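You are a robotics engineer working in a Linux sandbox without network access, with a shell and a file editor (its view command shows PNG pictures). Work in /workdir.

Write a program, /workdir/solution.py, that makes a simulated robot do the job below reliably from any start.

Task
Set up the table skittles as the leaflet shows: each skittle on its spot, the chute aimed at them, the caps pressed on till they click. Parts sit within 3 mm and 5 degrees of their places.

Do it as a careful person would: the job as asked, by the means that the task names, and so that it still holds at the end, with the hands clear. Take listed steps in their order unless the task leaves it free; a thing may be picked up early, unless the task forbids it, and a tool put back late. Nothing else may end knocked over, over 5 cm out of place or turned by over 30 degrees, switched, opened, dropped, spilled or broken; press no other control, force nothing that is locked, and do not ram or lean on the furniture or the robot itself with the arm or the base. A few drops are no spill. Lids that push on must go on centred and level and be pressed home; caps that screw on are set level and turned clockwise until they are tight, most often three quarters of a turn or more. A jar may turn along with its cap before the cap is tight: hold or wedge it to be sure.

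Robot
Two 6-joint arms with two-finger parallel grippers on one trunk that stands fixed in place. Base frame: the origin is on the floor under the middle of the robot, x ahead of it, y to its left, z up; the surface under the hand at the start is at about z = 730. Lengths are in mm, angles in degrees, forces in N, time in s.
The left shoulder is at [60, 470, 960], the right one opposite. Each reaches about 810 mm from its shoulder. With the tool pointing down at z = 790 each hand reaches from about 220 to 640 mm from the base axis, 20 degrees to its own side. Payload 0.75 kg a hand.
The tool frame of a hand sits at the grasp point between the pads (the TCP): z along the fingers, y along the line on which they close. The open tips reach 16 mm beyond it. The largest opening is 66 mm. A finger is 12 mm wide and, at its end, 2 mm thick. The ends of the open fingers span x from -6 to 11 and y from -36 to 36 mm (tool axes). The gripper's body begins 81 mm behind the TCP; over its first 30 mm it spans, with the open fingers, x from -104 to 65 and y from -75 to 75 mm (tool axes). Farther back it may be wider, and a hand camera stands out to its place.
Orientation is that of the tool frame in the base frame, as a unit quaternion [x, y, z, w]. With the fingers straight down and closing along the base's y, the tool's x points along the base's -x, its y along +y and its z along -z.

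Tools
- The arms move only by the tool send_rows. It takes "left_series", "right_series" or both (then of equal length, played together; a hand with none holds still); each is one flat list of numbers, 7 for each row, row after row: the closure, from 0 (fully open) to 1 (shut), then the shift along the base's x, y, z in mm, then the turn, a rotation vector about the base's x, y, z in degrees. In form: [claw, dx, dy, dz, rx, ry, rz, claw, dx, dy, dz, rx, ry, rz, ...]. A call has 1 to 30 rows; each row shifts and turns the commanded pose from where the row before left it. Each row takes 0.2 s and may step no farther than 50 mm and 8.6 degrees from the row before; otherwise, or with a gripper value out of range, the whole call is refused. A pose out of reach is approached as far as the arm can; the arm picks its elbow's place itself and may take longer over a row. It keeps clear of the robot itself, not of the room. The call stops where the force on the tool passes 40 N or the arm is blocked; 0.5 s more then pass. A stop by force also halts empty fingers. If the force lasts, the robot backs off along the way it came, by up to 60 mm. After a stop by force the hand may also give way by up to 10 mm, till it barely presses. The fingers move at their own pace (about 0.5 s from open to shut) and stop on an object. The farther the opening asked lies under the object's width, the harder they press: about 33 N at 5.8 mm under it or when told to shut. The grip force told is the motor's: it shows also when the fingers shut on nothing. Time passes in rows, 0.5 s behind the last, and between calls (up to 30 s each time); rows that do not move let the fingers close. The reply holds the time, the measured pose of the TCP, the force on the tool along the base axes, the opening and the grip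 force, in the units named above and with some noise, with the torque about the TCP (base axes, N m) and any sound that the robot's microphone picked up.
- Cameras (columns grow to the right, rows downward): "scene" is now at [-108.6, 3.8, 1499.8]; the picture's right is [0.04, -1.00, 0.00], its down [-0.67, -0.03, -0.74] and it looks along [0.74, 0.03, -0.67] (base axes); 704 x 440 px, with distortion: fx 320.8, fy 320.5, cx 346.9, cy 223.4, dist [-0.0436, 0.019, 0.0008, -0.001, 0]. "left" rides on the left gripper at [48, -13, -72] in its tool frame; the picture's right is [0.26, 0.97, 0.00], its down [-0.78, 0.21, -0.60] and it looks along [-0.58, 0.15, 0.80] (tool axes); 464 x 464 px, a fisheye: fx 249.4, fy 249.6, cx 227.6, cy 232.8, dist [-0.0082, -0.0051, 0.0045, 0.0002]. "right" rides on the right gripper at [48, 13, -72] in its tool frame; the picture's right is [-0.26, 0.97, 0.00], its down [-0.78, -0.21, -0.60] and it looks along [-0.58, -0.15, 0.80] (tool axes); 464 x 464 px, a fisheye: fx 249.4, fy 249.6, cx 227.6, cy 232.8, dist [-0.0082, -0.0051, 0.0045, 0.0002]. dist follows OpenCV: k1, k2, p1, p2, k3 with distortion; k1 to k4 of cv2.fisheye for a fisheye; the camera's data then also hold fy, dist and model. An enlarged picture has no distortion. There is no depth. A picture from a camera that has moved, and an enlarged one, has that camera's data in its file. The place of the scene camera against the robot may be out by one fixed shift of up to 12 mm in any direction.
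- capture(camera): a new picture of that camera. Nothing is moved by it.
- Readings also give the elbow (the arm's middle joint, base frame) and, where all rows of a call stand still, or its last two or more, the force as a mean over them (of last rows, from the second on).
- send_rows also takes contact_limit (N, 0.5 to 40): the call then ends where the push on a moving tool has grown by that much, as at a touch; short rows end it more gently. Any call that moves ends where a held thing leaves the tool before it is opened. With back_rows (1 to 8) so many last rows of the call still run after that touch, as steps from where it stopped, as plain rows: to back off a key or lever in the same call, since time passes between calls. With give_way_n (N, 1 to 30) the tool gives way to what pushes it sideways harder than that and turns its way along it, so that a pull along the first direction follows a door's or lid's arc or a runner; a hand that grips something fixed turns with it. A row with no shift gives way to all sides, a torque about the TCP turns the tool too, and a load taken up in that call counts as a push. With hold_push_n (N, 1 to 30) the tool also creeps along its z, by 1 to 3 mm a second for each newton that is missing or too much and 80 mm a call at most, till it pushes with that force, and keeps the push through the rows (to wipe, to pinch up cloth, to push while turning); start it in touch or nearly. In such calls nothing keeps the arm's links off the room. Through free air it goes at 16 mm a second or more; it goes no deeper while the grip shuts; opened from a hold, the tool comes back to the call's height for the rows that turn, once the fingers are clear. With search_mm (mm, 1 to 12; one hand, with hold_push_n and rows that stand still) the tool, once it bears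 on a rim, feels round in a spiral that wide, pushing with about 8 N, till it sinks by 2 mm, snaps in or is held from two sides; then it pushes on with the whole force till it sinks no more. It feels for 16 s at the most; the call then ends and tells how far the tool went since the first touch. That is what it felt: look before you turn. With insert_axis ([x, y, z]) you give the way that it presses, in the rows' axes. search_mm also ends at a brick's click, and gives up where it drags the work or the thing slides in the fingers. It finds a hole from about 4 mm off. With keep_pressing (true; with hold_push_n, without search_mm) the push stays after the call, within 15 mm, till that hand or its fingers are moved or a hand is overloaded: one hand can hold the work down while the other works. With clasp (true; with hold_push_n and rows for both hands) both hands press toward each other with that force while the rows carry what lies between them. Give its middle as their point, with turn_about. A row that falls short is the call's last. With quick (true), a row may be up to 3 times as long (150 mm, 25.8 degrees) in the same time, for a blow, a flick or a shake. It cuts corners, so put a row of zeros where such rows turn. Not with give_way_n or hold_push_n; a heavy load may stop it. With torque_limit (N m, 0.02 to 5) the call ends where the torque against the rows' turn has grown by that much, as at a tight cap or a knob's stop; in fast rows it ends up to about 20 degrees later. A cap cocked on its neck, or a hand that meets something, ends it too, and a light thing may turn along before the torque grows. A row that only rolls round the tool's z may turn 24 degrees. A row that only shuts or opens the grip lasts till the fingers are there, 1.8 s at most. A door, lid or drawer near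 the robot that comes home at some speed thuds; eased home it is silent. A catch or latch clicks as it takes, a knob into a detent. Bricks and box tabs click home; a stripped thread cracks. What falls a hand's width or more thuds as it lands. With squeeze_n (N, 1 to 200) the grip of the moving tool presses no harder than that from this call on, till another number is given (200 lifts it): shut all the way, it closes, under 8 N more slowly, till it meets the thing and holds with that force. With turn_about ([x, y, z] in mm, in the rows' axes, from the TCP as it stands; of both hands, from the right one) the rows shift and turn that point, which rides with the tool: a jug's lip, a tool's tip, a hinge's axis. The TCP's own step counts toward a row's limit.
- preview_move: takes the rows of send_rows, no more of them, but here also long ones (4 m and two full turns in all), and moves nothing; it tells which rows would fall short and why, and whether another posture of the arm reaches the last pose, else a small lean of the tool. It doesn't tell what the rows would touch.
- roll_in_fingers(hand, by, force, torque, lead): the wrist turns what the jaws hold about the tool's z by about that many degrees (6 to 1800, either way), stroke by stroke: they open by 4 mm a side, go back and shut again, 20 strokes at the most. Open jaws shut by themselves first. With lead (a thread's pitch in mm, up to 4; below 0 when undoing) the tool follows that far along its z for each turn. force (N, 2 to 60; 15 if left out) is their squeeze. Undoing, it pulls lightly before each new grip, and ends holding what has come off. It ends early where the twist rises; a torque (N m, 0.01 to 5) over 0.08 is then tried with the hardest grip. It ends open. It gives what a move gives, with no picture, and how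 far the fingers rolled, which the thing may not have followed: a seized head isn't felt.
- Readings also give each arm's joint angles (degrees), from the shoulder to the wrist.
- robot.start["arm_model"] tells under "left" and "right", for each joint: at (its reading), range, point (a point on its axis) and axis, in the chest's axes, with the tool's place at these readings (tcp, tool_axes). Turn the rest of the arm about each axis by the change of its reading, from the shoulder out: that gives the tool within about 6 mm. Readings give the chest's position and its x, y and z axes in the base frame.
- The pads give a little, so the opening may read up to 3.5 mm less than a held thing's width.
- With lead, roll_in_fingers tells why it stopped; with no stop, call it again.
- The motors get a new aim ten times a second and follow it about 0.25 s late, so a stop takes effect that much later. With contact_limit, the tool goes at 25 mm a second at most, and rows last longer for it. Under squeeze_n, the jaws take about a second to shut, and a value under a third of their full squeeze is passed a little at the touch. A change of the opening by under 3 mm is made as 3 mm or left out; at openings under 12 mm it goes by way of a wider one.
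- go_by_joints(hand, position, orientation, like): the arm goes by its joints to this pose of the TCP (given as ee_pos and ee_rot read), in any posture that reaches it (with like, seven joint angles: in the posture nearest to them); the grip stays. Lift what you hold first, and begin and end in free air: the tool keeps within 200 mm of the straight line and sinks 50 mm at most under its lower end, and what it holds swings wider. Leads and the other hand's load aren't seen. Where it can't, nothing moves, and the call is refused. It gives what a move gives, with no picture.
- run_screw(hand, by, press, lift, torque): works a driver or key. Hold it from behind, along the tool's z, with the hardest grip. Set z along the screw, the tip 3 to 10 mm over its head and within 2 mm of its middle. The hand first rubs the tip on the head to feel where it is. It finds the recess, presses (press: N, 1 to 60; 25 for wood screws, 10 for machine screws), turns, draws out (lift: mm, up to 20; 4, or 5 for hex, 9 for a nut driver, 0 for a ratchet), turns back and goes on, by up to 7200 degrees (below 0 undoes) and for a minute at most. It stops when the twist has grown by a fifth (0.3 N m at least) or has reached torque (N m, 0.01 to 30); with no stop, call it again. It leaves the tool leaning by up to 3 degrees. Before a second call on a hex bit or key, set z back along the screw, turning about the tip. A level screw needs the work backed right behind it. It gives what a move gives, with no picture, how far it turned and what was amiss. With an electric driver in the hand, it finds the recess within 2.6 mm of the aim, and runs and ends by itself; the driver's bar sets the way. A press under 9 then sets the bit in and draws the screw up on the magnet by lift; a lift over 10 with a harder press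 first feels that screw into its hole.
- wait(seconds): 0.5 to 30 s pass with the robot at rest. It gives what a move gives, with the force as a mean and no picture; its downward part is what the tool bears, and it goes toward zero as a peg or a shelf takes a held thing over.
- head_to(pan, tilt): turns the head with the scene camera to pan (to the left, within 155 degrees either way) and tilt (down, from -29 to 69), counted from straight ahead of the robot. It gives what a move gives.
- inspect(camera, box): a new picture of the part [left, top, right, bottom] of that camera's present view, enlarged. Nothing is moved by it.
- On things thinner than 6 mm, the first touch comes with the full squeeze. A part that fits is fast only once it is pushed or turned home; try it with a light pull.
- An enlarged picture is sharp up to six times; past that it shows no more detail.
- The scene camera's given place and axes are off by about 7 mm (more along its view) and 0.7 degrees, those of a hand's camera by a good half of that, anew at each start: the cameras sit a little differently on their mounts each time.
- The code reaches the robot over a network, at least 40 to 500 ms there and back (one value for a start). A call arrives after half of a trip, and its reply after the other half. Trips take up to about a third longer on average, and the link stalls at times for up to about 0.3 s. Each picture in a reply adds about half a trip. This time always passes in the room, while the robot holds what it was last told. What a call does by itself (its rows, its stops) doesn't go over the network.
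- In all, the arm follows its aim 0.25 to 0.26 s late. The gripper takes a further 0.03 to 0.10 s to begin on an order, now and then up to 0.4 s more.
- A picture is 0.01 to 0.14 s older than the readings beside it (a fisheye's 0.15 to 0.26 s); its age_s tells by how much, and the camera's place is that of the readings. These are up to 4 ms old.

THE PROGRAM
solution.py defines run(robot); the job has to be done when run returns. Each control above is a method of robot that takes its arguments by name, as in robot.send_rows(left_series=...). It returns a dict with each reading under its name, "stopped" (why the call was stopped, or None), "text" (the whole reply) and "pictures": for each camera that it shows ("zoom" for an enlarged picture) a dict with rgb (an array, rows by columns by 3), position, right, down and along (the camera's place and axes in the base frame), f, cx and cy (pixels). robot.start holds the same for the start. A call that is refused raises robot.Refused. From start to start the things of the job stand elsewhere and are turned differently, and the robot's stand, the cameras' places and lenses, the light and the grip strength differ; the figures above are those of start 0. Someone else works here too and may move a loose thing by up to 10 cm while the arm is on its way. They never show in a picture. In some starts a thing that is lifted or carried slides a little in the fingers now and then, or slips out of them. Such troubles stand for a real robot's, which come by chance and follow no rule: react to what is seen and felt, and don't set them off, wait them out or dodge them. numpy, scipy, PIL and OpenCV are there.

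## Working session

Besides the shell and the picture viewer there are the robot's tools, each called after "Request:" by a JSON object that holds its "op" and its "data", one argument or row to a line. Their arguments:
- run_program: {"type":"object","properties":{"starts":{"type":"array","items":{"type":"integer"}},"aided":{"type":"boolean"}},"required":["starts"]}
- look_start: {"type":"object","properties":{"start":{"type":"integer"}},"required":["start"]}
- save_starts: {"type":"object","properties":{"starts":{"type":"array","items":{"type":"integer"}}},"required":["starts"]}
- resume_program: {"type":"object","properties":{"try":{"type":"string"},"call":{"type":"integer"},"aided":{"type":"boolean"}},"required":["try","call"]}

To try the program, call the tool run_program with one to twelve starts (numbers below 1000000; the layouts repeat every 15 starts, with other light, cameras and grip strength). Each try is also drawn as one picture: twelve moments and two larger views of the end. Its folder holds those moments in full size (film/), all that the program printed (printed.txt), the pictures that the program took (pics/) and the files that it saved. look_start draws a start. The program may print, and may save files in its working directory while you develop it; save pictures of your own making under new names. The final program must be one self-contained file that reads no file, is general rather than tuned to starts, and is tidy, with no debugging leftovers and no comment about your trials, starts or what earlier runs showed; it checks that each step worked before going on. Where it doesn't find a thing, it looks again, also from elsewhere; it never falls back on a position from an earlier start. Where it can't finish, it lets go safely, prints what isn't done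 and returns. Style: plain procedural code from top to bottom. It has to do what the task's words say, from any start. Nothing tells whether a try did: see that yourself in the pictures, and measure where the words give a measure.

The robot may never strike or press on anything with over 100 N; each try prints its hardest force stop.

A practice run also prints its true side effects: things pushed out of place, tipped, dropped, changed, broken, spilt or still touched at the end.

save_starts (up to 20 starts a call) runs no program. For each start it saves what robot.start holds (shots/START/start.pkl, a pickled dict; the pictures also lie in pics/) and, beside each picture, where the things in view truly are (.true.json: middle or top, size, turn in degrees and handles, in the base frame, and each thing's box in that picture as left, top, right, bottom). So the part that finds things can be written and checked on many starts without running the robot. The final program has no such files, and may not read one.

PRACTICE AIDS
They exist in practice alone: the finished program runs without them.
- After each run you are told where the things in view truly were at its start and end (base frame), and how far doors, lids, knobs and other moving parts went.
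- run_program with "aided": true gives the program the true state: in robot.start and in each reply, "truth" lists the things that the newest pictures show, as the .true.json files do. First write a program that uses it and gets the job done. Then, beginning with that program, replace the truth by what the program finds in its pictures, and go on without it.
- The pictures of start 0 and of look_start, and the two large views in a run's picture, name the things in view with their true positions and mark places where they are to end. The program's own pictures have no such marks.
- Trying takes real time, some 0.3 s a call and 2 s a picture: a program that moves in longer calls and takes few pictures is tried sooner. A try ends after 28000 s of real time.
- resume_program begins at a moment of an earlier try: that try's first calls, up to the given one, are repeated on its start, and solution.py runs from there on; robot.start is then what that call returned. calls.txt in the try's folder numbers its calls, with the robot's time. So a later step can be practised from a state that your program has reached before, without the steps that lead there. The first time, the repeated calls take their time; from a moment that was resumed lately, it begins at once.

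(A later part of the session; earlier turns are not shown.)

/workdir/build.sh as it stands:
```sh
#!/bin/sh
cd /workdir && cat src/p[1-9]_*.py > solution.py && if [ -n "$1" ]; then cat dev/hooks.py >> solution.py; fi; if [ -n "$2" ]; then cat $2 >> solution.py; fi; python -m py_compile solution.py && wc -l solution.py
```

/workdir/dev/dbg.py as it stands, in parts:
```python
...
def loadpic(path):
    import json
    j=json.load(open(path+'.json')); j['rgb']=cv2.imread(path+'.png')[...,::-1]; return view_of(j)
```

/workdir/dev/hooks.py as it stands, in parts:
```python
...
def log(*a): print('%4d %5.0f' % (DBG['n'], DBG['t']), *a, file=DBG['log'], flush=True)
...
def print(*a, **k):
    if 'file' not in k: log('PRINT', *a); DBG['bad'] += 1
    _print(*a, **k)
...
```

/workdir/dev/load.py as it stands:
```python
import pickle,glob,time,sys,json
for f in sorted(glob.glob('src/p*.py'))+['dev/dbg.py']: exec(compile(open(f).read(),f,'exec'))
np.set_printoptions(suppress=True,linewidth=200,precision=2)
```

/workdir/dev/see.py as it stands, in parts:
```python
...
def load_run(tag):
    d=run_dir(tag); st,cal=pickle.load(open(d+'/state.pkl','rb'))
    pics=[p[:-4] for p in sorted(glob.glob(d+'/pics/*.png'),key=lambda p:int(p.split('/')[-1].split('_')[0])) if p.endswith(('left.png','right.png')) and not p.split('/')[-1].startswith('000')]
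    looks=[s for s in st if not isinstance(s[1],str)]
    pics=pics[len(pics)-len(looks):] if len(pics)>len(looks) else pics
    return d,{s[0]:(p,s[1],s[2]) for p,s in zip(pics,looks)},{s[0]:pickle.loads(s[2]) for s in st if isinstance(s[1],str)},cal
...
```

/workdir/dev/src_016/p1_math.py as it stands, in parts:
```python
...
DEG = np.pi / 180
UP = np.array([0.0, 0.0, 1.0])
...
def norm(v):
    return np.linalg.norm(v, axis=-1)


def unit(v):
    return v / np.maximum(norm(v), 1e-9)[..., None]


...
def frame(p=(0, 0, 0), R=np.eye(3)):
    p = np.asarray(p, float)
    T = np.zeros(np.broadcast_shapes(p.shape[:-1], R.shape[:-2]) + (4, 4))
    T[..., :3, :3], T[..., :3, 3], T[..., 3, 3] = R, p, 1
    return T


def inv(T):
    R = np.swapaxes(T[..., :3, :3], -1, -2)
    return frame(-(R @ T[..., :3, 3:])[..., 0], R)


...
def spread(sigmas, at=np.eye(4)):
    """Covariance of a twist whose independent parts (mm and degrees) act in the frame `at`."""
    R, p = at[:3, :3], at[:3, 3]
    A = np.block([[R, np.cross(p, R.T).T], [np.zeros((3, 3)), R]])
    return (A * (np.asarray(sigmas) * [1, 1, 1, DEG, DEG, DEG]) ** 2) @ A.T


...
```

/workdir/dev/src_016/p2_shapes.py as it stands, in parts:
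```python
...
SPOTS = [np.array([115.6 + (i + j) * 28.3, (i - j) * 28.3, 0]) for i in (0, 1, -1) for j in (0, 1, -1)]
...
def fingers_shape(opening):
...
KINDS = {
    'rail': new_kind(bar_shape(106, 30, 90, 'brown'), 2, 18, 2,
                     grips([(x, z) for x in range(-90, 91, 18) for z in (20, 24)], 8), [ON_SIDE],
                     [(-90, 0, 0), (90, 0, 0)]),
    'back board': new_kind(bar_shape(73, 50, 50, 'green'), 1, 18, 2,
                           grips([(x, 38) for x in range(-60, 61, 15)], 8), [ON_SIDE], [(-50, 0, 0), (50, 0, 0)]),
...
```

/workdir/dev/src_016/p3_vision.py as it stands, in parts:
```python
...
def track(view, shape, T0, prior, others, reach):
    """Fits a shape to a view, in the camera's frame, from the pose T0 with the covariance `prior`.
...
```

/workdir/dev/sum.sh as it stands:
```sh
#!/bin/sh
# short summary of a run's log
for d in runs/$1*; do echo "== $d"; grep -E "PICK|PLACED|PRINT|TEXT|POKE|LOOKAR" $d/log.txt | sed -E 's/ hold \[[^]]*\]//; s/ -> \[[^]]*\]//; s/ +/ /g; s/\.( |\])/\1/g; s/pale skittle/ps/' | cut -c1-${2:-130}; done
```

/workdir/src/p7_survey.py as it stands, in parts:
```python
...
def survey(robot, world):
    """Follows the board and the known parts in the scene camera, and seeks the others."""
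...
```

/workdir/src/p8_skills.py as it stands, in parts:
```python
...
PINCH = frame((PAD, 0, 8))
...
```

Request:
{"op": "run_program", "data": {
  "starts": [0,1,2]
}}

```text
start 0: the program ran to its end; ended at 1478 s after 711 calls; force stops 0; side effects: none; picture: runs/019_start0/film.png
truly, at the start (base frame, mm): skittle board middle [525.0, -70.0, 759.0], turned -90.0 degrees; side rail middle [656.0, 55.0, 745.0], turned -92.0 degrees; side rail middle [663.0, -181.0, 745.0], turned -92.0 degrees; green back board middle [778.0, -389.0, 755.0], turned 44.0 degrees; red chute middle [733.0, 377.0, 762.0], turned 153.0 degrees; pale skittle middle [514.0, 222.0, 766.0], turned 55.0 degrees; pale skittle middle [459.0, 215.0, 766.0], turned 146.0 degrees; pale skittle middle [463.0, 317.0, 766.0], turned 124.0 degrees; pale skittle middle [585.0, 218.0, 766.0], turned -116.0 degrees; red skittle middle [638.0, 224.0, 766.0], turned -178.0 degrees; pale skittle middle [509.0, 290.0, 766.0], turned -72.0 degrees; pale skittle middle [362.0, 203.0, 766.0], turned 10.0 degrees; pale skittle middle [393.0, 139.0, 766.0], turned -105.0 degrees; pale skittle middle [287.0, 284.0, 766.0], turned -173.0 degrees; cream ball middle [518.0, -337.0, 744.0], turned -151.0 degrees; cream ball middle [366.0, -224.0, 744.0], turned -175.0 degrees
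truly, at the end (base frame, mm): skittle board middle [526.0, -70.0, 759.0], turned -90.0 degrees; side rail middle [648.0, -5.0, 745.0], turned -91.0 degrees; side rail middle [441.0, -179.0, 763.0], turned -90.0 degrees; green back board middle [525.0, -275.0, 773.0], turned 0.0 degrees; red chute middle [527.0, 40.0, 780.0], turned -89.0 degrees; pale skittle middle [553.0, -212.0, 784.0], turned -80.0 degrees; pale skittle middle [526.0, -128.0, 784.0], turned -64.0 degrees; pale skittle middle [497.0, -212.0, 784.0], turned -56.0 degrees; pale skittle middle [553.0, -156.0, 784.0], turned -88.0 degrees; red skittle middle [526.0, -184.0, 784.0], turned -134.0 degrees; pale skittle middle [525.0, -241.0, 784.0], turned -28.0 degrees; pale skittle middle [498.0, -155.0, 784.0], turned -84.0 degrees; pale skittle middle [582.0, -184.0, 784.0], turned -90.0 degrees; pale skittle middle [468.0, -183.0, 784.0], turned -8.0 degrees; cream ball middle [464.0, 0.0, 764.0], turned -146.0 degrees; cream ball middle [588.0, 0.0, 764.0], turned 94.0 degrees
the rail is not where it was seen
no rail is within reach
no rail is within reach
the pale skittle does not sit in its place
the pale skittle does not sit in its place
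the pale skittle does not sit in its place
not done: rail, cap, cap, cap, cap

start 1: the program ran to its end; ended at 1810 s after 874 calls; force stops 0; side effects: none; picture: runs/019_start1/film.png
truly, at the start (base frame, mm): skittle board middle [521.0, -71.0, 759.0], turned -91.0 degrees; side rail middle [656.0, 72.0, 745.0], turned -84.0 degrees; side rail middle [659.0, -217.0, 745.0], turned 83.0 degrees; green back board middle [668.0, -497.0, 755.0], turned -93.0 degrees; red chute middle [656.0, 291.0, 762.0], turned -82.0 degrees; pale skittle middle [397.0, 201.0, 766.0], turned 0.0 degrees; pale skittle middle [442.0, 197.0, 766.0], turned -118.0 degrees; pale skittle middle [504.0, 181.0, 766.0], turned -83.0 degrees; pale skittle middle [605.0, 187.0, 766.0], turned -126.0 degrees; red skittle middle [522.0, 243.0, 766.0], turned -104.0 degrees; pale skittle middle [491.0, 325.0, 766.0], turned 83.0 degrees; pale skittle middle [342.0, 95.0, 766.0], turned -107.0 degrees; pale skittle middle [548.0, 304.0, 766.0], turned -109.0 degrees; pale skittle middle [468.0, 253.0, 766.0], turned -17.0 degrees; cream ball middle [469.0, -443.0, 744.0], turned -122.0 degrees; cream ball middle [545.0, -519.0, 744.0], turned 85.0 degrees
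truly, at the end (base frame, mm): skittle board middle [522.0, -70.0, 759.0], turned -91.0 degrees; side rail middle [604.0, -182.0, 763.0], turned 89.0 degrees; side rail middle [435.0, -179.0, 763.0], turned 89.0 degrees; green back board middle [517.0, -275.0, 773.0], turned -1.0 degrees; red chute middle [523.0, 41.0, 780.0], turned -91.0 degrees; pale skittle middle [492.0, -157.0, 784.0], turned 179.0 degrees; pale skittle middle [546.0, -215.0, 784.0], turned 106.0 degrees; pale skittle middle [519.0, -130.0, 784.0], turned 52.0 degrees; pale skittle middle [576.0, -187.0, 784.0], turned -83.0 degrees; red skittle middle [519.0, -186.0, 784.0], turned 75.0 degrees; pale skittle middle [462.0, -185.0, 784.0], turned -98.0 degrees; pale skittle middle [548.0, -158.0, 784.0], turned 117.0 degrees; pale skittle middle [490.0, -214.0, 784.0], turned 70.0 degrees; pale skittle middle [519.0, -242.0, 784.0], turned 27.0 degrees; cream ball middle [585.0, -2.0, 764.0], turned 72.0 degrees; cream ball middle [461.0, 1.0, 764.0], turned -82.0 degrees
the pale skittle does not sit in its place
the red skittle does not sit in its place
the pale skittle does not sit in its place
the skittles are set up

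start 2: the program crashed; ended at 1198 s after 564 calls; force stops 0; side effects: none; picture: runs/019_start2/film.png
truly, at the start (base frame, mm): skittle board middle [430.0, -71.0, 759.0], turned 78.0 degrees; side rail middle [628.0, -46.0, 745.0], turned -72.0 degrees; side rail middle [771.0, -410.0, 745.0], turned -105.0 degrees; green back board middle [650.0, -314.0, 755.0], turned 83.0 degrees; red chute middle [679.0, 330.0, 762.0], turned -58.0 degrees; pale skittle middle [488.0, 191.0, 766.0], turned 98.0 degrees; pale skittle middle [545.0, 304.0, 766.0], turned -14.0 degrees; pale skittle middle [462.0, 422.0, 766.0], turned 17.0 degrees; pale skittle middle [659.0, 174.0, 766.0], turned -60.0 degrees; red skittle middle [593.0, 231.0, 766.0], turned -10.0 degrees; pale skittle middle [539.0, 254.0, 766.0], turned -164.0 degrees; pale skittle middle [403.0, 230.0, 766.0], turned -103.0 degrees; pale skittle middle [318.0, 253.0, 766.0], turned 33.0 degrees; pale skittle middle [456.0, 244.0, 766.0], turned -131.0 degrees; cream ball middle [542.0, -542.0, 744.0], turned 120.0 degrees; cream ball middle [490.0, -520.0, 744.0], turned 113.0 degrees
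truly, at the end (base frame, mm): skittle board middle [430.0, -71.0, 759.0], turned 78.0 degrees; side rail middle [370.0, 54.0, 763.0], turned -101.0 degrees; side rail middle [535.0, 20.0, 763.0], turned -102.0 degrees; green back board middle [471.0, 130.0, 773.0], turned 168.0 degrees; red chute middle [408.0, -180.0, 780.0], turned 79.0 degrees; pale skittle middle [280.0, 1.0, 766.0], turned 98.0 degrees; pale skittle middle [545.0, 304.0, 766.0], turned -14.0 degrees; pale skittle middle [462.0, 422.0, 766.0], turned 17.0 degrees; pale skittle middle [474.0, 10.0, 784.0], turned -117.0 degrees; red skittle middle [593.0, 231.0, 766.0], turned -10.0 degrees; pale skittle middle [539.0, 254.0, 766.0], turned -164.0 degrees; pale skittle middle [403.0, 230.0, 766.0], turned -103.0 degrees; pale skittle middle [318.0, 253.0, 766.0], turned 33.0 degrees; pale skittle middle [456.0, 244.0, 766.0], turned -131.0 degrees; cream ball middle [542.0, -542.0, 744.0], turned 120.0 degrees; cream ball middle [490.0, -520.0, 744.0], turned 113.0 degrees
the cap is not where it was seen
the cap does not sit in its place
the cap is not where it was seen
the pale skittle does not sit in its place
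the pale skittle does not sit in its place
the pale skittle does not sit in its place
the pale skittle does not sit in its place
too many troubles
```

```bash
cd /workdir && dev/sum.sh 019_start0 110 | head -70
```

```text
== runs/019_start0
 75 232 PICK rail right [ 670 -164.8 745 ] tilt 22 tip 22 q [ 26 67 38 -12 58 120] True
 100 272 PLACED rail [-1.2 -0.5 -0 ] yaw 0.1
 105 282 PICK rail left [662.7 71.3 745 ] tilt 34 tip -30 q [ -29 69 38 -10 39 -114] False
 108 297 PRINT the rail is not where it was seen
 113 311 PRINT no rail is within reach
 115 311 PRINT no rail is within reach
 117 311 PICK chute left [741.6 394.1 761.6] tilt 35 tip -14 q [ -6 66 42 -6 38 -159] False
 134 356 PICK chute left [324.4 62 761.6] tilt 17 tip 0 q [-46 37 93 -30 46 -94] True
 201 440 PLACED chute [0.8 1.3 0 ] yaw 0.7
 206 452 PICK back board right [ 783.6 -373.4 755 ] tilt 39 tip 14 q [ 0 67 42 27 40 112] True
 238 510 PLACED back board [-1.2 -0.8 -0.1] yaw -0.1
 243 521 PICK ps right [399.5 155.5 766 ] tilt 37 tip 0 q [ 58 61 47 17 39 149] True
 265 565 PLACED ps [-1.4 -0.3 0 ] yaw 0.0
 270 576 PICK ps left [592 234.5 766 ] tilt 8 tip 0 q [ -20 53 55 -14 67 -126] False
 289 620 PICK ps right [266.5 -0.9 766 ] tilt 17 tip 0 q [59 47 69 15 75 51] True
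 309 657 PRINT the ps does not sit in its place
 314 668 PICK ps right [ 557.6 -140 784 ] tilt 8 tip 0 q [ 35 54 50 -7 73 -131] True
 331 698 PRINT the ps does not sit in its place
 336 710 PICK ps right [ 560.5 -139.4 784 ] tilt 17 tip 0 q [ 38 54 52 -18 70 -109] True
 357 746 PLACED ps [-0.8 -1 0 ] yaw 0.0
 362 756 PICK ps left [465.7 231.4 766 ] tilt 8 tip 0 q [-28 40 80 -11 67 -29] False
 379 794 PICK ps right [263.8 0.2 766 ] tilt 8 tip 0 q [63 43 75 7 68 56] True
 397 829 PLACED ps [-0.1 0.3 0 ] yaw 0.0
 402 840 PICK ps left [521.1 238.2 766 ] tilt 8 tip 0 q [-24 49 62 -11 75 -27] False
 420 878 PICK ps right [265.3 0 766 ] tilt 8 tip 0 q [62 43 75 7 68 56] True
 440 913 PLACED ps [-0.9 -0.3 0 ] yaw 0.0
 445 925 PICK red skittle left [645.8 241 766 ] tilt 17 tip 0 q [ -18 56 51 -16 58 -153] False
 463 970 PICK red skittle right [265.1 0.2 766 ] tilt 8 tip 0 q [62 43 75 7 68 56] True
 483 1008 PLACED red skittle [-0.7 0.8 0 ] yaw 0.0
 488 1019 PICK ps right [368.1 219.1 766 ] tilt 50 tip 0 q [ 63 68 41 24 25 147] True
 513 1072 PLACED ps [-1.4 0.9 0 ] yaw -0.0
 518 1084 PICK ps left [516.4 306.6 766 ] tilt 8 tip 0 q [-18 43 75 -10 70 -20] False
 535 1122 PICK ps right [265.1 -0.5 766 ] tilt 8 tip 0 q [62 43 75 7 68 56] True
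 553 1154 PLACED ps [-0.6 0.3 0 ] yaw 0.0
 557 1161 PICK ps left [470.4 333.6 766 ] tilt 8 tip 0 q [-17 34 92 -10 62 -18] False
 574 1199 PICK ps right [266 0.7 766 ] tilt 8 tip 0 q [62 43 75 7 68 56] True
 592 1234 PLACED ps [-1.5 0.6 0 ] yaw -0.0
 597 1244 PICK ps left [294 300.4 766 ] tilt 8 tip 0 q [-33 15 128 -14 44 -31] False
 614 1284 PICK ps right [265.5 0.8 766 ] tilt 8 tip 0 q [62 43 75 7 68 56] True
 633 1320 PRINT the ps does not sit in its place
 638 1331 PICK ps right [ 476.5 -166.5 784 ] tilt 17 tip 0 q [ 40 33 93 -17 44 -132] True
 655 1360 PLACED ps [-1.9 -0.2 0 ] yaw 0.0
 660 1371 PICK ball right [ 372.8 -208.4 743.8] tilt 8 tip 2 q [ 43 33 107 -12 44 -83] True
 682 1410 PLACED ball [-0.1 1.3 0 ] yaw -0.0
 687 1421 PICK ball right [ 525.6 -321.9 743.8] tilt 17 tip -7 q [ 12 37 101 19 31 152] True
 706 1464 PLACED ball [0.4 0.2 0 ] yaw 0.0
 711 1477 PRINT not done: rail, cap, cap, cap, cap
```

```bash
cd /workdir
dev/sum.sh 019_start1 100 | grep -v "PICK" | head -60; dev/sum.sh 019_start2 100 | head -60
```

```text
== runs/019_start1
 100 287 PLACED rail [ 0.2 -0.4 -0.1] yaw 0.1
 201 475 PLACED rail [-0.3 -0 -0 ] yaw -0.0
 229 534 POKE
 238 547 TEXT ['heard: snap'] None
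 240 550 PLACED cap [-0.1 0 0 ] yaw -0.0
 269 603 POKE
 276 612 TEXT ['heard: snap'] None
 278 615 PLACED cap [-0.2 -1.3 0 ] yaw -0.0
 307 665 POKE
 316 676 TEXT ['heard: snap'] None
 318 679 PLACED cap [ 0.4 -0.4 0 ] yaw -0.0
 344 726 POKE
 351 735 TEXT ['heard: snap'] None
 353 738 PLACED cap [ 0.9 -0.4 0 ] yaw 0.0
 385 789 PLACED chute [-0.4 -0.8 0 ] yaw 0.1
 416 844 PLACED back board [-0 -0.4 -0.1] yaw 0.2
 439 891 PRINT the ps does not sit in its place
 462 935 PLACED ps [ 0.6 -0.1 0 ] yaw 0.0
 486 990 PLACED ps [ 0.8 -0.7 0 ] yaw 0.0
 530 1083 PLACED ps [ 1.3 -0.9 0 ] yaw -0.0
 569 1166 PLACED ps [ 0.5 -0.5 0 ] yaw 0.0
 609 1255 PRINT the red skittle does not sit in its place
 632 1299 PLACED red skittle [ 0.6 -0.5 0 ] yaw 0.0
 672 1387 PRINT the ps does not sit in its place
 694 1429 PLACED ps [0.7 0 0 ] yaw -0.0
 734 1513 PLACED ps [-0.1 0.6 0 ] yaw 0.0
 775 1602 PLACED ps [ 1.1 -0.5 0 ] yaw -0.0
 815 1689 PLACED ps [ 1 -0.8 0 ] yaw 0.0
 845 1746 PLACED ball [ 0.5 -0.5 0 ] yaw -0.0
 869 1797 PLACED ball [0.4 0.2 0 ] yaw -0.0
 874 1810 PRINT the skittles are set up
== runs/019_start2
 78 255 PICK rail right [612.4 -45.5 745 ] tilt 34 tip 30 q [32 67 41 18 38 87] True
 112 310 PLACED rail [ 0.4 -0.2 -0 ] yaw 0.2
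 117 324 PICK rail right [ 756.3 -408.5 745 ] tilt 38 tip 30 q [-5 69 40 33 39 73] True
 142 370 PLACED rail [ 0.6 -0.2 -0 ] yaw -0.2
 147 383 PICK cap right [ 321.6 -362.3 739.2] tilt 8 tip 0 q [ 18 24 127 8 34 11] False
 167 433 PICK cap left [401.2 -0.5 757.2] tilt 8 tip 0 q [-55 56 56 4 60 139] True
 195 486 POKE
 202 495 TEXT ['heard: snap'] None
 204 498 PLACED cap [0.1 1 0 ] yaw 0.0
 209 510 PICK cap right [ 377.5 -405.8 739.2] tilt 8 tip 0 q [ 9 29 117 5 40 4] True
 231 549 POKE
 236 556 TEXT ['heard: snap'] None
 238 559 PLACED cap [-0.3 0.8 0 ] yaw 0.0
 243 571 PICK cap right [ 518.2 -449.8 739.2] tilt 8 tip 0 q [ -1 38 98 10 36 141] True
 248 584 PRINT the cap is not where it was seen
 253 597 PICK cap right [ 515.8 -450.3 739.3] tilt 0 tip -0 q [ 1 40 92 3 46 148] True
 282 646 POKE
 290 656 TEXT ['heard: snap'] None
 292 659 PLACED cap [ 0.6 -0.5 0 ] yaw -0.0
 297 668 PICK cap right [ 297.5 -523.4 739.2] tilt 32 tip 0 q [ -5 33 118 -9 58 -14] True
 337 727 PRINT the cap does not sit in its place
 343 742 PICK ps left [472.8 191.6 766 ] tilt 8 tip 0 q [-31 46 68 -6 70 -29] False
 362 783 PICK cap left [443.1 159.1 739.2] tilt 8 tip 0 q [ -34 44 84 -12 48 -102] True
 365 793 PRINT the cap is not where it was seen
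 370 807 PICK back board right [ 635.8 -313.3 755 ] tilt 17 tip 0 q [ 7 62 45 21 68 95] False
 391 858 PICK back board left [400.9 -0 773 ] tilt 8 tip 0 q [ -51 53 56 -7 63 -138] True
 422 912 PLACED back board [-0.2 0.9 -0.2] yaw 0.1
 427 924 PICK chute left [662.5 330.8 761.6] tilt 8 tip 0 q [-8 61 44 -9 69 54] False
 446 967 PICK chute right [416.7 -0.5 779.6] tilt 17 tip 0 q [ 49 55 55 16 56 130] True
 475 1019 PLACED chute [-0.2 -0.2 -0 ] yaw 0.4
 479 1026 PICK ps left [642.8 174.2 766 ] tilt 25 tip 0 q [ -23 58 48 -14 49 -152] True
 497 1062 PRINT the ps does not sit in its place
 502 1074 PICK ps left [493.3 33 784 ] tilt 25 tip 0 q [ -38 52 58 -24 54 -120] True
 519 1106 PRINT the ps does not sit in its place
 524 1118 PICK ps left [492.9 33.2 784 ] tilt 17 tip 0 q [ -41 53 53 -12 58 -145] True
 541 1151 PRINT the ps does not sit in its place
 546 1163 PICK ps left [492.6 33.4 784 ] tilt 17 tip 0 q [ -41 53 54 -12 58 -145] True
 564 1198 PRINT the ps does not sit in its place
```

```bash
cd /workdir && ls runs/019_start0 && show(){ awk -v a=$2 -v b=$3 '$1>=a && $1<=b' runs/$1/log.txt | sed -E 's/ +/ /g; s/pale skittle/ps/' | cut -c1-${4:-130}; }; show 019_start0 105 117; echo; show 019_start0 296 332; echo; show 019_start2 485 520
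```

```text
calls.txt
film
film.png
log.txt
pics
printed.txt
solution.py
state.pkl
 105 282 SURVEY [531.2 -53.7] -90.0 missing [] fallen [] filled 1
 105 282 PICK rail left [662.7 71.3 745. ] hold [41.9 0. 30.6] tilt 34 tip -30 q [ -29. 69. 38. -10. 39. -114.] -> [340. 0. 730.] 
 107 297 lower 62 miss [-1.7 0.4 -5.4] rot 0.9 F [ 1.2 -1.1 1.6]
 108 297 fit rail share 0.55 sight 0.65 n 61 [-9.1 0.4 -0. ] [-0. -0. 1.5]
 108 297 PRINT the rail is not where it was seen
 113 311 SURVEY [531.2 -53.7] -90.0 missing [] fallen [] filled 1
 113 311 PRINT no rail is within reach
 115 311 SURVEY [531.2 -53.7] -90.0 missing [] fallen [] filled 1
 115 311 PRINT no rail is within reach
 117 311 SURVEY [531.2 -53.7] -90.1 missing [] fallen [] filled 1
 117 311 PICK chute left [741.6 394.1 761.6] hold [-17.6 0. 44.8] tilt 35 tip -14 q [ -6. 66. 42. -6. 38. -159.] -> [325. 60. 730.

 296 634 fingers 0 13.2 F [0.9 2.4 7.3]
 298 635 fit ps share 0.98 sight 0.79 n 37 [-0.5 -0.2 0.6] [ 0. 0.5 -0. ]
 298 635 in hand [-0.3 -0.2 -0.3] [-0. 0.4 0. ] open 13.2
 298 635 PUT q [ 38. 53. 53. -17. 70. -110.]
 300 647 lower 72 miss [ 0.4 1.2 -1.4] rot 0.7 F [0.7 0.5 1.3]
 301 647 fit ps share 0.86 sight 0.81 n 33 [ 0.7 -0.1 0.6] [-0.3 -0.3 -0. ]
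 301 647 in hand [-0.1 -0.3 -0.3] [-0.1 0.3 0. ] open 13.2
 301 647 fit board share 0.86 sight 0.35 n 166 [-0.1 -1. 0.7] [-0.1 0. 0. ]
 302 649 lower 20 miss [-1.4 -1.2 -2. ] rot 0.6 F [0.3 1.1 1. ]
 303 649 fit ps share 0.87 sight 0.81 n 34 [ 0.7 -0.1 0.7] [-0.2 -0.3 -0. ]
 303 649 in hand [-0.1 -0.3 -0.4] [-0. 0.2 0. ] open 13.2
 303 649 fit board share 0.88 sight 0.33 n 156 [-0.4 -0.8 0.8] [-0.1 -0. 0.1]
 304 651 lower 10 miss [-0.7 -1.5 0.1] rot 0.5 F [-0.7 -0.7 0.8]
 304 651 sink [ 2.1 -0.6]
 305 652 lower 13 miss [ 0.4 -1.3 -0.3] rot 0.3 F [-3.3 -3.8 0.9]
 305 652 sink [ 1.8 -0.9]
 306 654 lower 13 miss [-0.5 0.2 0.9] rot 0.3 F [1. 0.7 1.4]
 306 654 sink [0.8 0.2]
 306 654 release [0.8 0.2] F [1. 0.7 1.4]
 307 655 fingers 34 33.9 F [1.1 0. 1.6]
 309 657 fit board share 0.90 sight 0.40 n 197 [0.2 0.4 0. ] [-0. 0. -0.]
 309 657 fit ps share 0.93 sight 1.00 n 45 [-2.5 1.4 0. ] [-0. -0. 0.]
 309 657 PRINT the ps does not sit in its place
 314 668 SURVEY [531.8 -53.9] -90.2 missing [] fallen [] filled 4
 314 668 PICK ps right [ 557.6 -140. 784. ] hold [ 4.8 0. 70.4] tilt 8 tip 0 q [ 35. 54. 50. -7. 73. -131.] -> [ 559.8 -141.3 748.
 316 680 lower 15 miss [-0.1 -0.8 -3.6] rot 0.3 F [ 0.7 -0.3 0.9]
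 317 680 fit ps share 0.90 sight 1.00 n 61 [-0.5 -0.3 0.2] [-0.1 -0.1 -0. ]
 318 682 lower 22 miss [-0.9 0. -1.2] rot 0.5 F [0.5 1.2 2.6]
 319 682 fit ps share 0.87 sight 1.00 n 61 [-0. -0.1 0.2] [-0.1 -0. -0. ]
 320 684 lower 24 miss [-0.1 0.4 -0.7] rot 0.4 F [1.1 1.2 1.2]
 321 685 fingers 0 12.9 F [0.5 0.8 7.1]
 323 686 fit ps share 0.95 sight 0.81 n 60 [ 0.2 -0.7 1. ] [-1.5 0.1 -0.1]
 323 686 in hand [ 0.6 -0.1 -1.9] [-1.4 0.1 -0.1] open 12.9
 323 686 PUT q [ 35. 55. 48. -7. 74. -116.]
 324 692 lower 72 miss [-0.8 0.7 -0.8] rot 0.3 F [0.6 0.9 0.8]
 325 692 fit ps share 0.93 sight 0.80 n 60 [ 0.1 -0.7 1. ] [-1.2 0.2 -0.1]
 325 692 in hand [ 0.6 -0. -2. ] [-1.2 0.3 -0.1] open 12.9
 325 692 fit board share 0.89 sight 0.35 n 171 [-0. -0.5 0.6] [-0.1 0. 0. ]
 326 694 lower 20 miss [ 0.8 -0.1 0.4] rot 0.2 F [-0.1 -0.2 0.3]
 327 694 fit ps share 0.96 sight 0.80 n 62 [ 0.1 -0.6 1. ] [-1.2 0.3 -0.1]
 327 694 in hand [ 0.6 -0.1 -1.9] [-1.2 0.2 -0.1] open 12.9
 327 694 fit board share 0.89 sight 0.32 n 153 [-0.3 -0.8 0.9] [-0.1 0. 0. ]
 328 695 lower 10 miss [0.4 0.4 1.3] rot 0.3 F [0.5 1.2 2.3]
 328 695 sink [0.8 0.6]
 328 695 release [0.8 0.6] F [0.5 1.2 2.3]
 329 696 fingers 34 33.9 F [0.9 1.3 1.8]
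 331 698 fit board share 0.90 sight 0.42 n 204 [ 0.2 0.3 -0. ] [-0.1 -0. 0. ]
 331 698 fit ps share 0.90 sight 1.00 n 66 [1.1 1.8 0. ] [ 0. -0. 0.]
 331 698 PRINT the ps does not sit in its place

 485 1043 lower 10 miss [-1.5 -0.4 0.2] rot 0.2 F [ 1.9 -1. 1.7]
 486 1045 lower 24 miss [-0.2 -1.2 -0.7] rot 0.2 F [ 2. -0.1 1.3]
 487 1047 fingers 0 13.3 F [ 3.6 -1.4 6. ]
 489 1048 fit ps share 0.95 sight 0.54 n 24 [ 2.1 -2. 0.4] [-0.1 -0.3 0. ]
 489 1048 in hand [ 2.2 0. -0.9] [0.2 0. 0. ] open 13.3
 489 1048 PUT q [ -38. 52. 57. -24. 54. -120.]
 490 1055 lower 72 miss [0.9 0.2 0.2] rot 0.3 F [ 1.3 -0.7 2. ]
 491 1055 fit ps share 0.99 sight 0.52 n 24 [ 0.2 -2.8 0.4] [-0.2 -0.1 0. ]
 491 1055 in hand [ 2.2 -0. -0.8] [ 0.1 -0. 0. ] open 13.3
 491 1055 fit board share 0.84 sight 0.28 n 128 [-0.1 0.1 0.4] [ 0.1 0.1 -0.1]
 492 1057 lower 20 miss [-0.2 0.1 0.4] rot 0.1 F [ 0.2 -1.1 2.3]
 493 1057 fit ps share 0.95 sight 0.52 n 23 [ 0.2 -2.8 0.4] [-0.3 -0.1 0. ]
 493 1057 in hand [ 2.2 -0. -0.9] [0.1 0. 0. ] open 13.3
 493 1057 fit board share 0.84 sight 0.27 n 123 [-0.1 -0.1 0.5] [ 0. 0. -0.1]
 494 1059 lower 10 miss [-0.4 0.3 1.4] rot 0.2 F [0.8 0.5 3.3]
 494 1059 sink [0.7 0.7]
 494 1059 release [0.7 0.7] F [0.8 0.5 3.3]
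 495 1060 fingers 34 34.2 F [0. 0. 1.2]
 497 1062 fit board share 0.85 sight 0.32 n 149 [0.1 0.1 0.3] [ 0. -0. -0.]
 497 1062 fit ps share 0.97 sight 1.00 n 42 [-0.5 2.5 0. ] [-0. -0. -0.]
 497 1062 PRINT the ps does not sit in its place
 502 1074 SURVEY [414.9 -71.3] 78.6 missing [] fallen [] filled 7
 502 1074 PICK ps left [493.3 33. 784. ] hold [ 6.7 0. 68.7] tilt 25 tip 0 q [ -38. 52. 58. -24. 54. -120.] -> [493.3 30.8 748. ] 
 504 1086 lower 15 miss [-1.4 1.2 -4.7] rot 0.8 F [-0.2 0.3 1.4]
 505 1086 fit ps share 0.98 sight 1.00 n 46 [-0.3 0.3 0.2] [-0. -0. -0.]
 506 1089 lower 22 miss [ 0.1 -1.2 -1.1] rot 0.4 F [ 0. -0.3 0.9]
 507 1089 fit ps share 0.91 sight 1.00 n 39 [-0.3 0.1 0.3] [-0. -0. -0.]
 508 1091 lower 24 miss [-0.8 0.6 0.6] rot 0.4 F [ 1.9 -0.3 1.7]
 509 1092 fingers 0 13.5 F [2.3 0. 4.8]
 511 1094 fit ps share 0.94 sight 0.60 n 25 [ 0.4 -2.3 0.6] [-0.3 -0.3 0.1]
 511 1094 in hand [ 2.8 -0.1 0.2] [0.3 0.2 0.1] open 13.5
 511 1094 PUT q [ -38. 52. 57. -24. 54. -120.]
 512 1099 lower 72 miss [ 0.3 -1. 0.2] rot 0.2 F [ 0.4 -0.9 1.4]
 513 1099 fit ps share 0.98 sight 0.60 n 26 [ 0.3 -2.2 0.6] [-0.3 -0.3 0.1]
 513 1099 in hand [ 2.8 -0.1 0.2] [0.2 0.1 0. ] open 13.5
 513 1099 fit board share 0.79 sight 0.28 n 120 [ 0.1 -0. 0.3] [ 0.1 0.1 -0. ]
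 514 1101 lower 20 miss [ 0.5 -0.8 0.3] rot 0.2 F [ 0.7 -1.1 0.2]
 515 1101 fit ps share 0.98 sight 0.60 n 26 [ 0.3 -2.2 0.6] [-0.3 -0.3 0.1]
 515 1101 in hand [ 2.8 -0.1 0.2] [0.3 0.2 0.1] open 13.5
 515 1101 fit board share 0.83 sight 0.27 n 120 [-0.3 -0.1 0.4] [ 0. 0. -0.1]
 516 1103 lower 10 miss [-0.8 0.4 1.4] rot 0.2 F [-3.8 4.1 3.6]
 516 1103 sink [0.9 0.7]
 516 1103 release [0.9 0.7] F [-3.8 4.1 3.6]
 517 1104 fingers 34 33.5 F [ 0.1 -0.9 1.3]
 519 1106 fit board share 0.86 sight 0.31 n 146 [0.3 0.2 0.7] [-0. -0. 0.]
 519 1106 fit ps share 0.92 sight 1.00 n 44 [-0.8 2.7 0. ] [-0. -0. -0.]
 519 1106 PRINT the ps does not sit in its place
```

```bash
cd /workdir && cat > dev/show.sh <<'E'
#!/bin/sh
awk -v a=$2 -v b=$3 '$1>=a && $1<=b' runs/$1/log.txt | sed -E 's/ +/ /g; s/pale skittle/ps/; s/^ //; s/\[ /[/g; s/ \]/]/g' | cut -c1-${4:-130}
E
chmod +x dev/show.sh; dev/show.sh 019_start2 243 249; dev/show.sh 019_start2 305 345 | grep -v "lower"
```

```text
243 571 SURVEY [415.3 -70.9] 78.4 missing [] fallen [] filled 4
243 571 PICK cap right [518.2 -449.8 739.2] hold [5.2 0. 19.9] tilt 8 tip 0 q [-1. 38. 98. 10. 36. 141.] -> [337.1 -34. 778.] True
245 582 lower 74 miss [-2.1 0.1 -1.8] rot 0.6 F [0.1 0. 0.8]
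246 582 fit cap share 0.84 sight 1.00 n 37 [-2.1 -0.1 -0.] [-0. 0. 0.]
247 584 lower 22 miss [0.1 0.6 0.1] rot 0.2 F [-0.6 -0.5 0.7]
248 584 fit cap share 0.80 sight 1.00 n 35 [-0.3 -0.3 0.] [0. 0. -0.]
248 584 PRINT the cap is not where it was seen
305 681 fit cap share 0.99 sight 0.91 n 38 [1. -0.1 0.3] [-0.4 0.2 0.1]
305 681 in hand [-0.2 -0.3 -0.5] [0.3 0.2 0.] open 14.8
305 681 PUT q [58. 62. 44. 17. 42. 150.]
309 697 fit cap share 0.93 sight 0.88 n 35 [-0.5 -0.9 0.5] [0.2 0.1 0.1]
309 697 in hand [-0.2 -0.3 -0.7] [0.1 0. 0.] open 14.8
309 697 fit board share 0.99 sight 0.11 n 59 [0.8 0. 0.1] [0.1 -0.1 0.]
311 699 fit cap share 0.95 sight 0.88 n 36 [-0.5 -1. 0.4] [0.2 0.1 0.1]
311 699 in hand [-0.2 -0.3 -0.6] [0.2 0.1 0.] open 14.8
311 699 fit board share 0.98 sight 0.10 n 54 [0.8 0.2 -0.1] [0.1 -0.1 0.1]
313 703 sink [1.2 7.1]
314 703 fit cap share 0.94 sight 0.91 n 37 [-0.5 -0.8 0.3] [0.3 0.1 0.1]
314 703 in hand [-0.1 -0.3 -0.5] [0.2 0.1 0.] open 14.8
314 703 fit board share 0.96 sight 0.09 n 48 [0.9 0.2 -0.] [0.1 -0.1 0.1]
317 708 sink [1.5 8.2]
318 708 fit cap share 0.95 sight 0.88 n 36 [-0.5 -0.9 0.4] [0.2 -0. 0.]
318 708 in hand [-0.1 -0.3 -0.6] [0. 0.1 -0.] open 14.8
318 708 fit board share 0.98 sight 0.09 n 48 [0.3 -0.5 -0.3] [0.2 -0.2 0.2]
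320 711 sink [0.4 4.5]
321 711 fit cap share 0.92 sight 0.88 n 35 [-0.5 -0.9 0.5] [0.3 0.1 0.1]
321 711 in hand [-0.2 -0.3 -0.7] [0.2 0.1 0.] open 14.8
321 711 fit board share 0.99 sight 0.09 n 48 [0.3 -0.7 -0.2] [0.2 -0.2 0.2]
322 713 sink [1. 4.3]
323 713 fit cap share 0.90 sight 0.88 n 34 [-0.5 -0.9 0.5] [0.3 0.1 0.1]
323 713 in hand [-0.2 -0.3 -0.7] [0.1 0.1 0.] open 14.8
323 713 fit board share 0.96 sight 0.09 n 48 [0.5 -0.2 -0.] [0.2 -0.1 0.1]
326 716 sink [4.5 8.6]
327 716 fit cap share 0.80 sight 0.91 n 31 [-0.5 -0.8 0.3] [0.2 0. 0.1]
327 716 in hand [-0.1 -0.3 -0.5] [0.1 0. -0.] open 14.8
327 716 fit board share 0.96 sight 0.09 n 45 [0.6 -0.1 -0.3] [0.3 -0.1 0.2]
329 720 sink [3.2 8.]
330 720 fit cap share 0.92 sight 0.88 n 35 [-0.5 -0.8 0.4] [0.2 0. 0.1]
330 720 in hand [-0.1 -0.3 -0.5] [0.1 0.1 -0.] open 14.8
330 720 fit board share 0.97 sight 0.09 n 46 [0.5 -0.2 -0.3] [0.2 -0.1 0.1]
333 724 sink [4.3 8.7]
334 724 fit cap share 0.89 sight 0.88 n 34 [-0.4 -0.9 0.5] [0.2 -0. 0.]
334 724 in hand [-0.1 -0.2 -0.7] [0. 0.1 -0.] open 14.8
334 724 fit board share 0.98 sight 0.08 n 43 [0.4 -0.1 -0.4] [0.2 -0.1 0.1]
334 724 release [5.2 8.7] F [-0.2 -0.1 6.9]
335 725 fingers 32 31.8 F [1. 1.6 1.1]
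337 727 fit board share 0.84 sight 0.12 n 56 [-0.2 0. 2.1] [-0.2 -0. -0.]
337 727 fit cap share 0.30 sight 1.00 n 13 [-4. 0.4 -0.] [-0. 0. -0.]
337 727 PRINT the cap does not sit in its place
343 742 SURVEY [415.1 -71.3] 78.5 missing [] fallen [] filled 5
343 742 PICK ps left [472.8 191.6 766.] hold [4.8 0. 70.4] tilt 8 tip 0 q [-31. 46. 68. -6. 70. -29.] -> [265. 0. 730.] False
```

```bash
cd /workdir && export OMP_NUM_THREADS=1 OPENBLAS_NUM_THREADS=1 && dev/show.sh 019_start2 310 335 | grep -E "lower|sink"; python dev/see.py 019_start2 3 130,130,330,330 489 493 497 314 323 337
```

```text
310 699 lower 20 miss [-1.8 0.3 0.7] rot 0.4 F [1. 1.6 2.5]
312 701 lower 10 miss [-0.5 0.5 0.4] rot 0.2 F [1.3 1.7 1.8]
313 703 lower 12 miss [-0.5 1. 2.5] rot 0.4 F [-1.7 -1.6 8.7]
313 703 sink [1.2 7.1]
315 705 lower 10 miss [0.1 -1.2 -6.1] rot 0.4 F [-4.4 -6.3 0.4]
316 706 lower 12 miss [0.7 -0. 3.8] rot 0.2 F [0.4 -2. 4.2]
317 708 lower 0 miss [1.1 0.8 5.7] rot 0.4 F [-1.2 -1.2 6.2]
317 708 sink [1.5 8.2]
319 710 lower 10 miss [-0. -0.8 -6.2] rot 0.9 F [0.3 0.3 0.8]
320 711 lower 12 miss [-0.1 0.2 -0.] rot 0.4 F [1.9 3.4 0.5]
320 711 sink [0.4 4.5]
322 713 lower 5 miss [-0.1 0.9 4.9] rot 0.3 F [-2.3 -5.7 5.9]
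322 713 sink [1. 4.3]
324 714 lower 0 miss [0.2 1.7 3.6] rot 0.6 F [-1.5 -2.1 -0.5]
325 716 lower 5 miss [2.1 3.2 9.1] rot 1.1 F [-2.2 -3.2 4.3]
326 716 lower 0 miss [2.2 3.5 11.1] rot 1.2 F [-4.3 -6.1 6.2]
326 716 sink [4.5 8.6]
328 718 lower 0 miss [0.8 1.4 -1.9] rot 0.5 F [5.1 7.5 -1.6]
329 720 lower 9 miss [1.4 2.5 8.5] rot 1.2 F [1.9 1.3 8.9]
329 720 sink [3.2 8.]
331 721 lower 0 miss [1.4 0.8 2.] rot 0.6 F [-2.8 -1.7 -2.]
332 722 lower 9 miss [2.2 2.9 9.4] rot 1.3 F [-0.6 0. 4.7]
333 724 lower 0 miss [2.2 3.1 11.2] rot 1.5 F [-0.2 -0.1 6.9]
333 724 sink [4.3 8.7]
```

View /workdir/v/see.jpg

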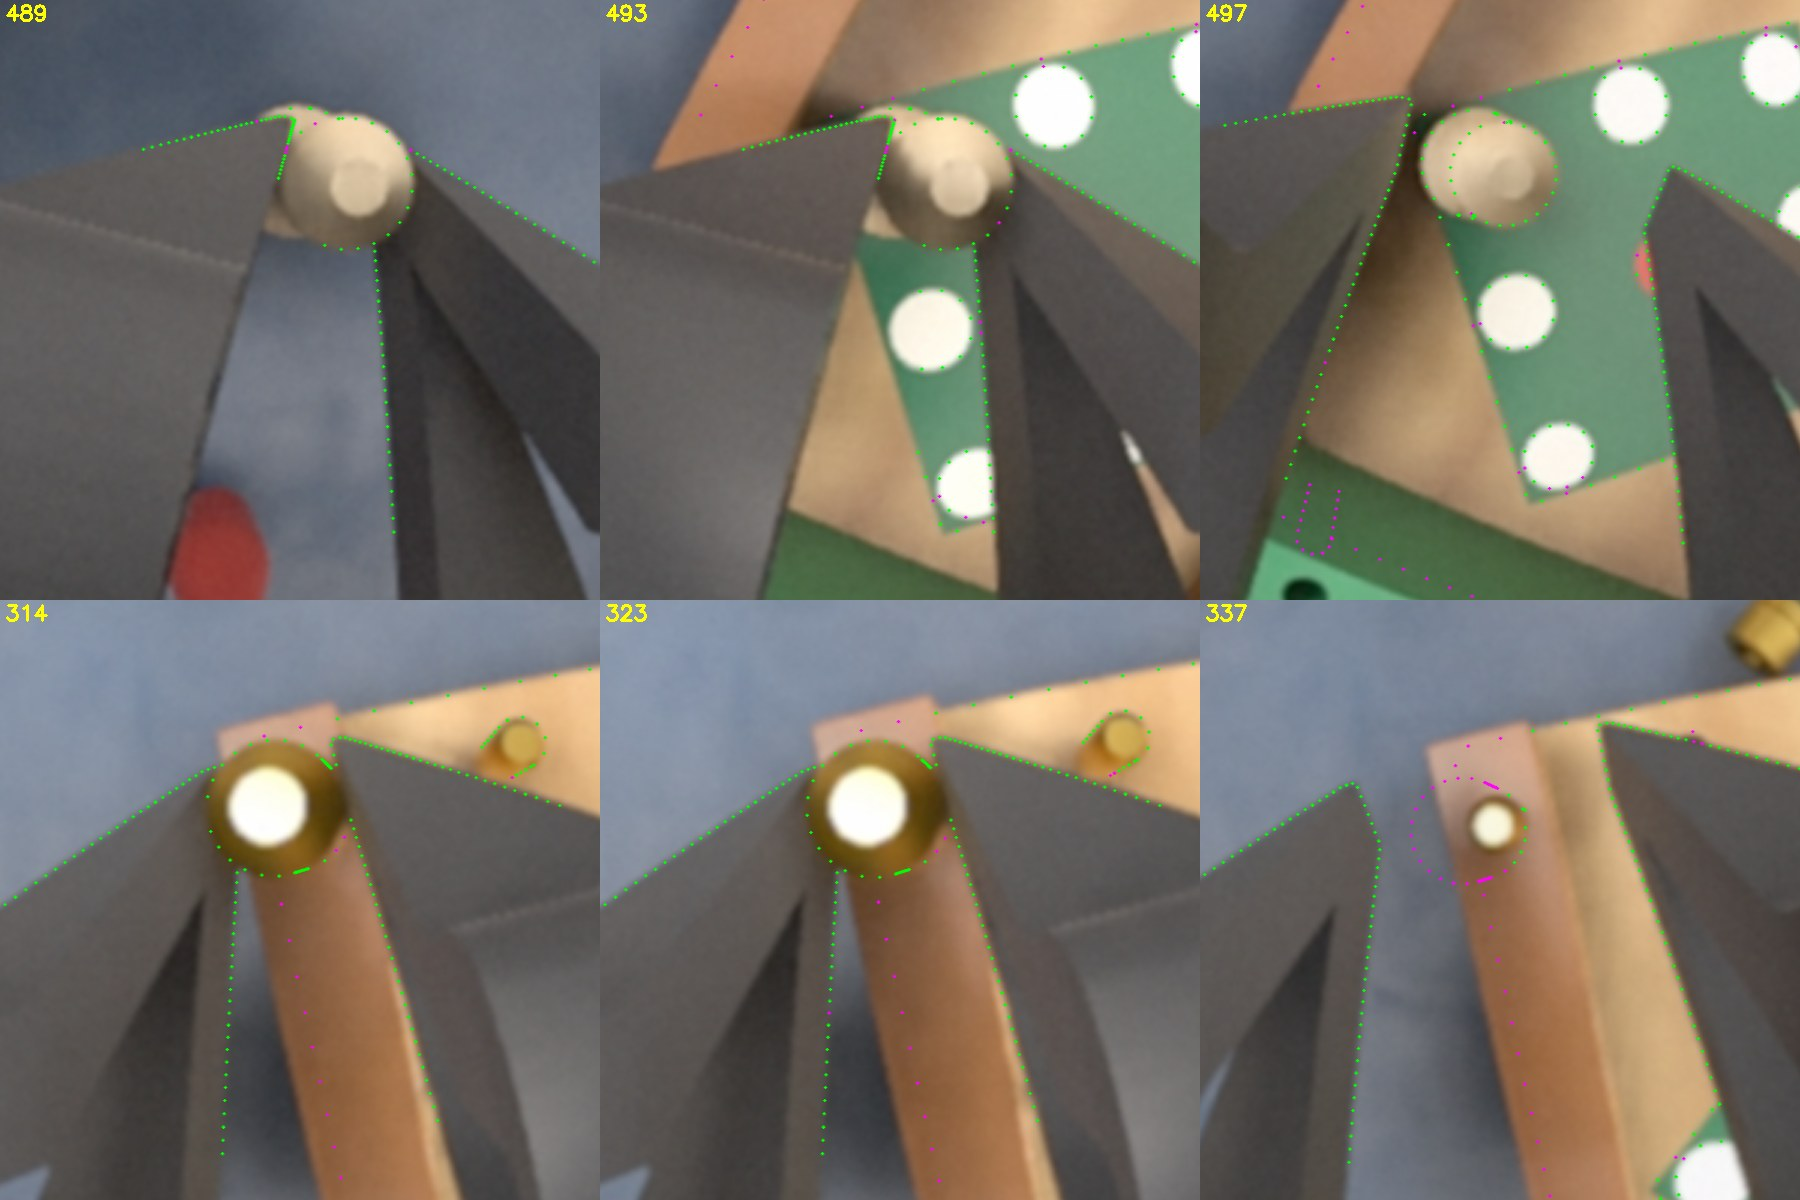

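```bash
cd /workdir && export OMP_NUM_THREADS=1 OPENBLAS_NUM_THREADS=1
cat > dev/t22.py <<'E'
import sys,re; argv=sys.argv; sys.argv=argv[:1]; __name__='x'; exec(open('dev/see.py').read())
rows=[]
for tag in argv[1:]:
    d,looks,worlds,cal=load_run(tag); L=open(d+'/log.txt').read().split('\n'); ns=sorted(looks)
    num=lambda s:np.array([float(x) for x in re.findall(r'-?\d+\.?\d*',s)])
    for i,l in enumerate(L):
        if 'release' not in l: continue
        n=int(l.split()[0]); n1=max(k for k in ns if k<n); n2=min([k for k in ns if k>n],default=None)
        if n2 is None: continue
        a,b=looks[n1][2],looks[n2][2]
        if len(a)<3 or len(b)<3 or 'skittle' not in a[1][0] or a[-1][0]!='board' or b[1][0]!='board': continue
        miss=num(re.search(r'miss \[(.*?)\]',[x for x in L[:i] if 'miss [' in x][-1]).group(1))
        rel=(inv(b[1][2])@b[2][2])[:3,3]; err=rel-min(SPOTS,key=lambda s:norm(s-rel)); Rb=(looks[n2][1]@b[1][2])[:3,:3]
        err=Rb@err-miss*[1,1,0]
        rows.append((tag,n1,loadpic(looks[n1][0]),looks[n1][1],a,err))
def evaluate(pr,show=False):
    out=[]
    for tag,n,v,Tc,a,err in rows:
        shape=KINDS[a[1][0]]['shape']; fg=(fingers_shape(a[0][1]),a[0][2]); T0=a[1][1]; old=a[-2][2]
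        P=inv(T0)@fg[1]@PINCH
        f=track(v,shape,T0,pr(P),[fg],5); e=err-Tc[:3,:3]@(f['T']-old)[:3,3]
        Rt=Tc[:3,:3]@fg[1][:3,:3]; y=unit(Rt[:,1]*[1,1,0]); x=np.cross(y,-UP)
        out.append([e@x,e@y])
        if show: print(tag[-1],n,np.array(out[-1]).round(1),'share %.2f sight %.2f'%(f['share'],f['sight']),'pitch %.0f'%(np.arcsin(P[2,0])/DEG))
    out=np.array(out); return 'mean',out.mean(0),'sd',out.std(0),'max',norm(out).max()
foot=lambda P: frame((0,0,0),P[:3,:3])
print(len(rows))
print('old',*evaluate(lambda P:spread((1,.5,1,1.2,1.2,.8),P),True))
print('none',*evaluate(lambda P:spread((.01,.01,.01,.01,.01,.01),P)))
for t,r,p in ((.3,2,.3),(.5,2,.5),(.5,1.2,.5),(.7,2,1),(.3,1,1.5),(.5,3,2)):
    print(t,r,p,*evaluate(lambda P:spread((t,t,t,r,r,r),foot(P))+spread((.2,.2,.2,p,p,p),P)))
E
python dev/t22.py 019_start0 019_start1 019_start2
```

```text
28
0 259 [ 1.1 -0.6] share 0.88 sight 0.69 pitch 37
0 303 [-2.4 -0. ] share 0.87 sight 0.81 pitch 17
0 327 [-0.1 -1.6] share 0.96 sight 0.80 pitch 8
0 350 [-1.1 -0.9] share 0.90 sight 0.80 pitch 17
0 393 [-0.5 -0.5] share 0.92 sight 0.76 pitch 8
0 436 [ 0.3 -1.2] share 0.93 sight 0.80 pitch 8
0 477 [ 0.4 -0.4] share 0.83 sight 0.81 pitch 8
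0 504 [ 0.5 -1.6] share 0.98 sight 0.64 pitch 49
0 549 [-0.3  0.1] share 0.85 sight 0.79 pitch 8
0 588 [ 0.2 -1.8] share 0.93 sight 0.80 pitch 8
0 628 [ 0.8 -3.2] share 0.88 sight 0.81 pitch 8
0 651 [ 0.5 -2.2] share 0.84 sight 0.82 pitch 17
1 434 [-0.8  2.2] share 0.85 sight 0.80 pitch 8
1 457 [2.  0.7] share 0.81 sight 0.76 pitch 8
1 482 [0.1 1. ] share 0.85 sight 0.78 pitch 17
1 523 [0.3 2.5] share 0.84 sight 0.80 pitch 8
1 565 [-0.9  0.9] share 0.93 sight 0.77 pitch 8
1 605 [-2.5  2.3] share 0.79 sight 0.80 pitch 8
1 628 [-0.2  0.6] share 0.90 sight 0.65 pitch 25
1 668 [-0.9  1.5] share 0.92 sight 0.79 pitch 8
1 690 [0.1 0.6] share 0.99 sight 0.66 pitch 32
1 730 [0.  0.1] share 0.92 sight 0.81 pitch 8
1 771 [-0.8  1.4] share 0.91 sight 0.78 pitch 8
1 811 [-1.   1.6] share 0.92 sight 0.84 pitch 8
2 493 [-2.2 -0. ] share 0.95 sight 0.52 pitch 25
2 515 [-2.3 -0.1] share 0.98 sight 0.60 pitch 25
2 537 [-2.3  0.7] share 0.88 sight 0.67 pitch 17
2 560 [-2.   0.4] share 0.93 sight 0.64 pitch 17
old mean [-0.5   0.09] sd [1.14 1.38] max 3.4026947589888117
none mean [0.33 0.33] sd [1.12 1.33] max 3.8962023800691075
0.3 2 0.3 mean [0.17 0.14] sd [0.99 1.31] max 3.2000715939781044
0.5 2 0.5 mean [0.08 0.05] sd [0.93 1.31] max 3.185328453690091
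0.5 1.2 0.5 mean [0.04 0.06] sd [0.93 1.31] max 3.1679200336449833
0.7 2 1 mean [-0.21  0.05] sd [0.98 1.34] max 3.31853398219142
0.3 1 1.5 mean [-0.24  0.05] sd [1.14 1.45] max 3.3584147271212506
0.5 3 2 mean [-0.44  0.07] sd [1.07 1.48] max 3.394854736825493
```

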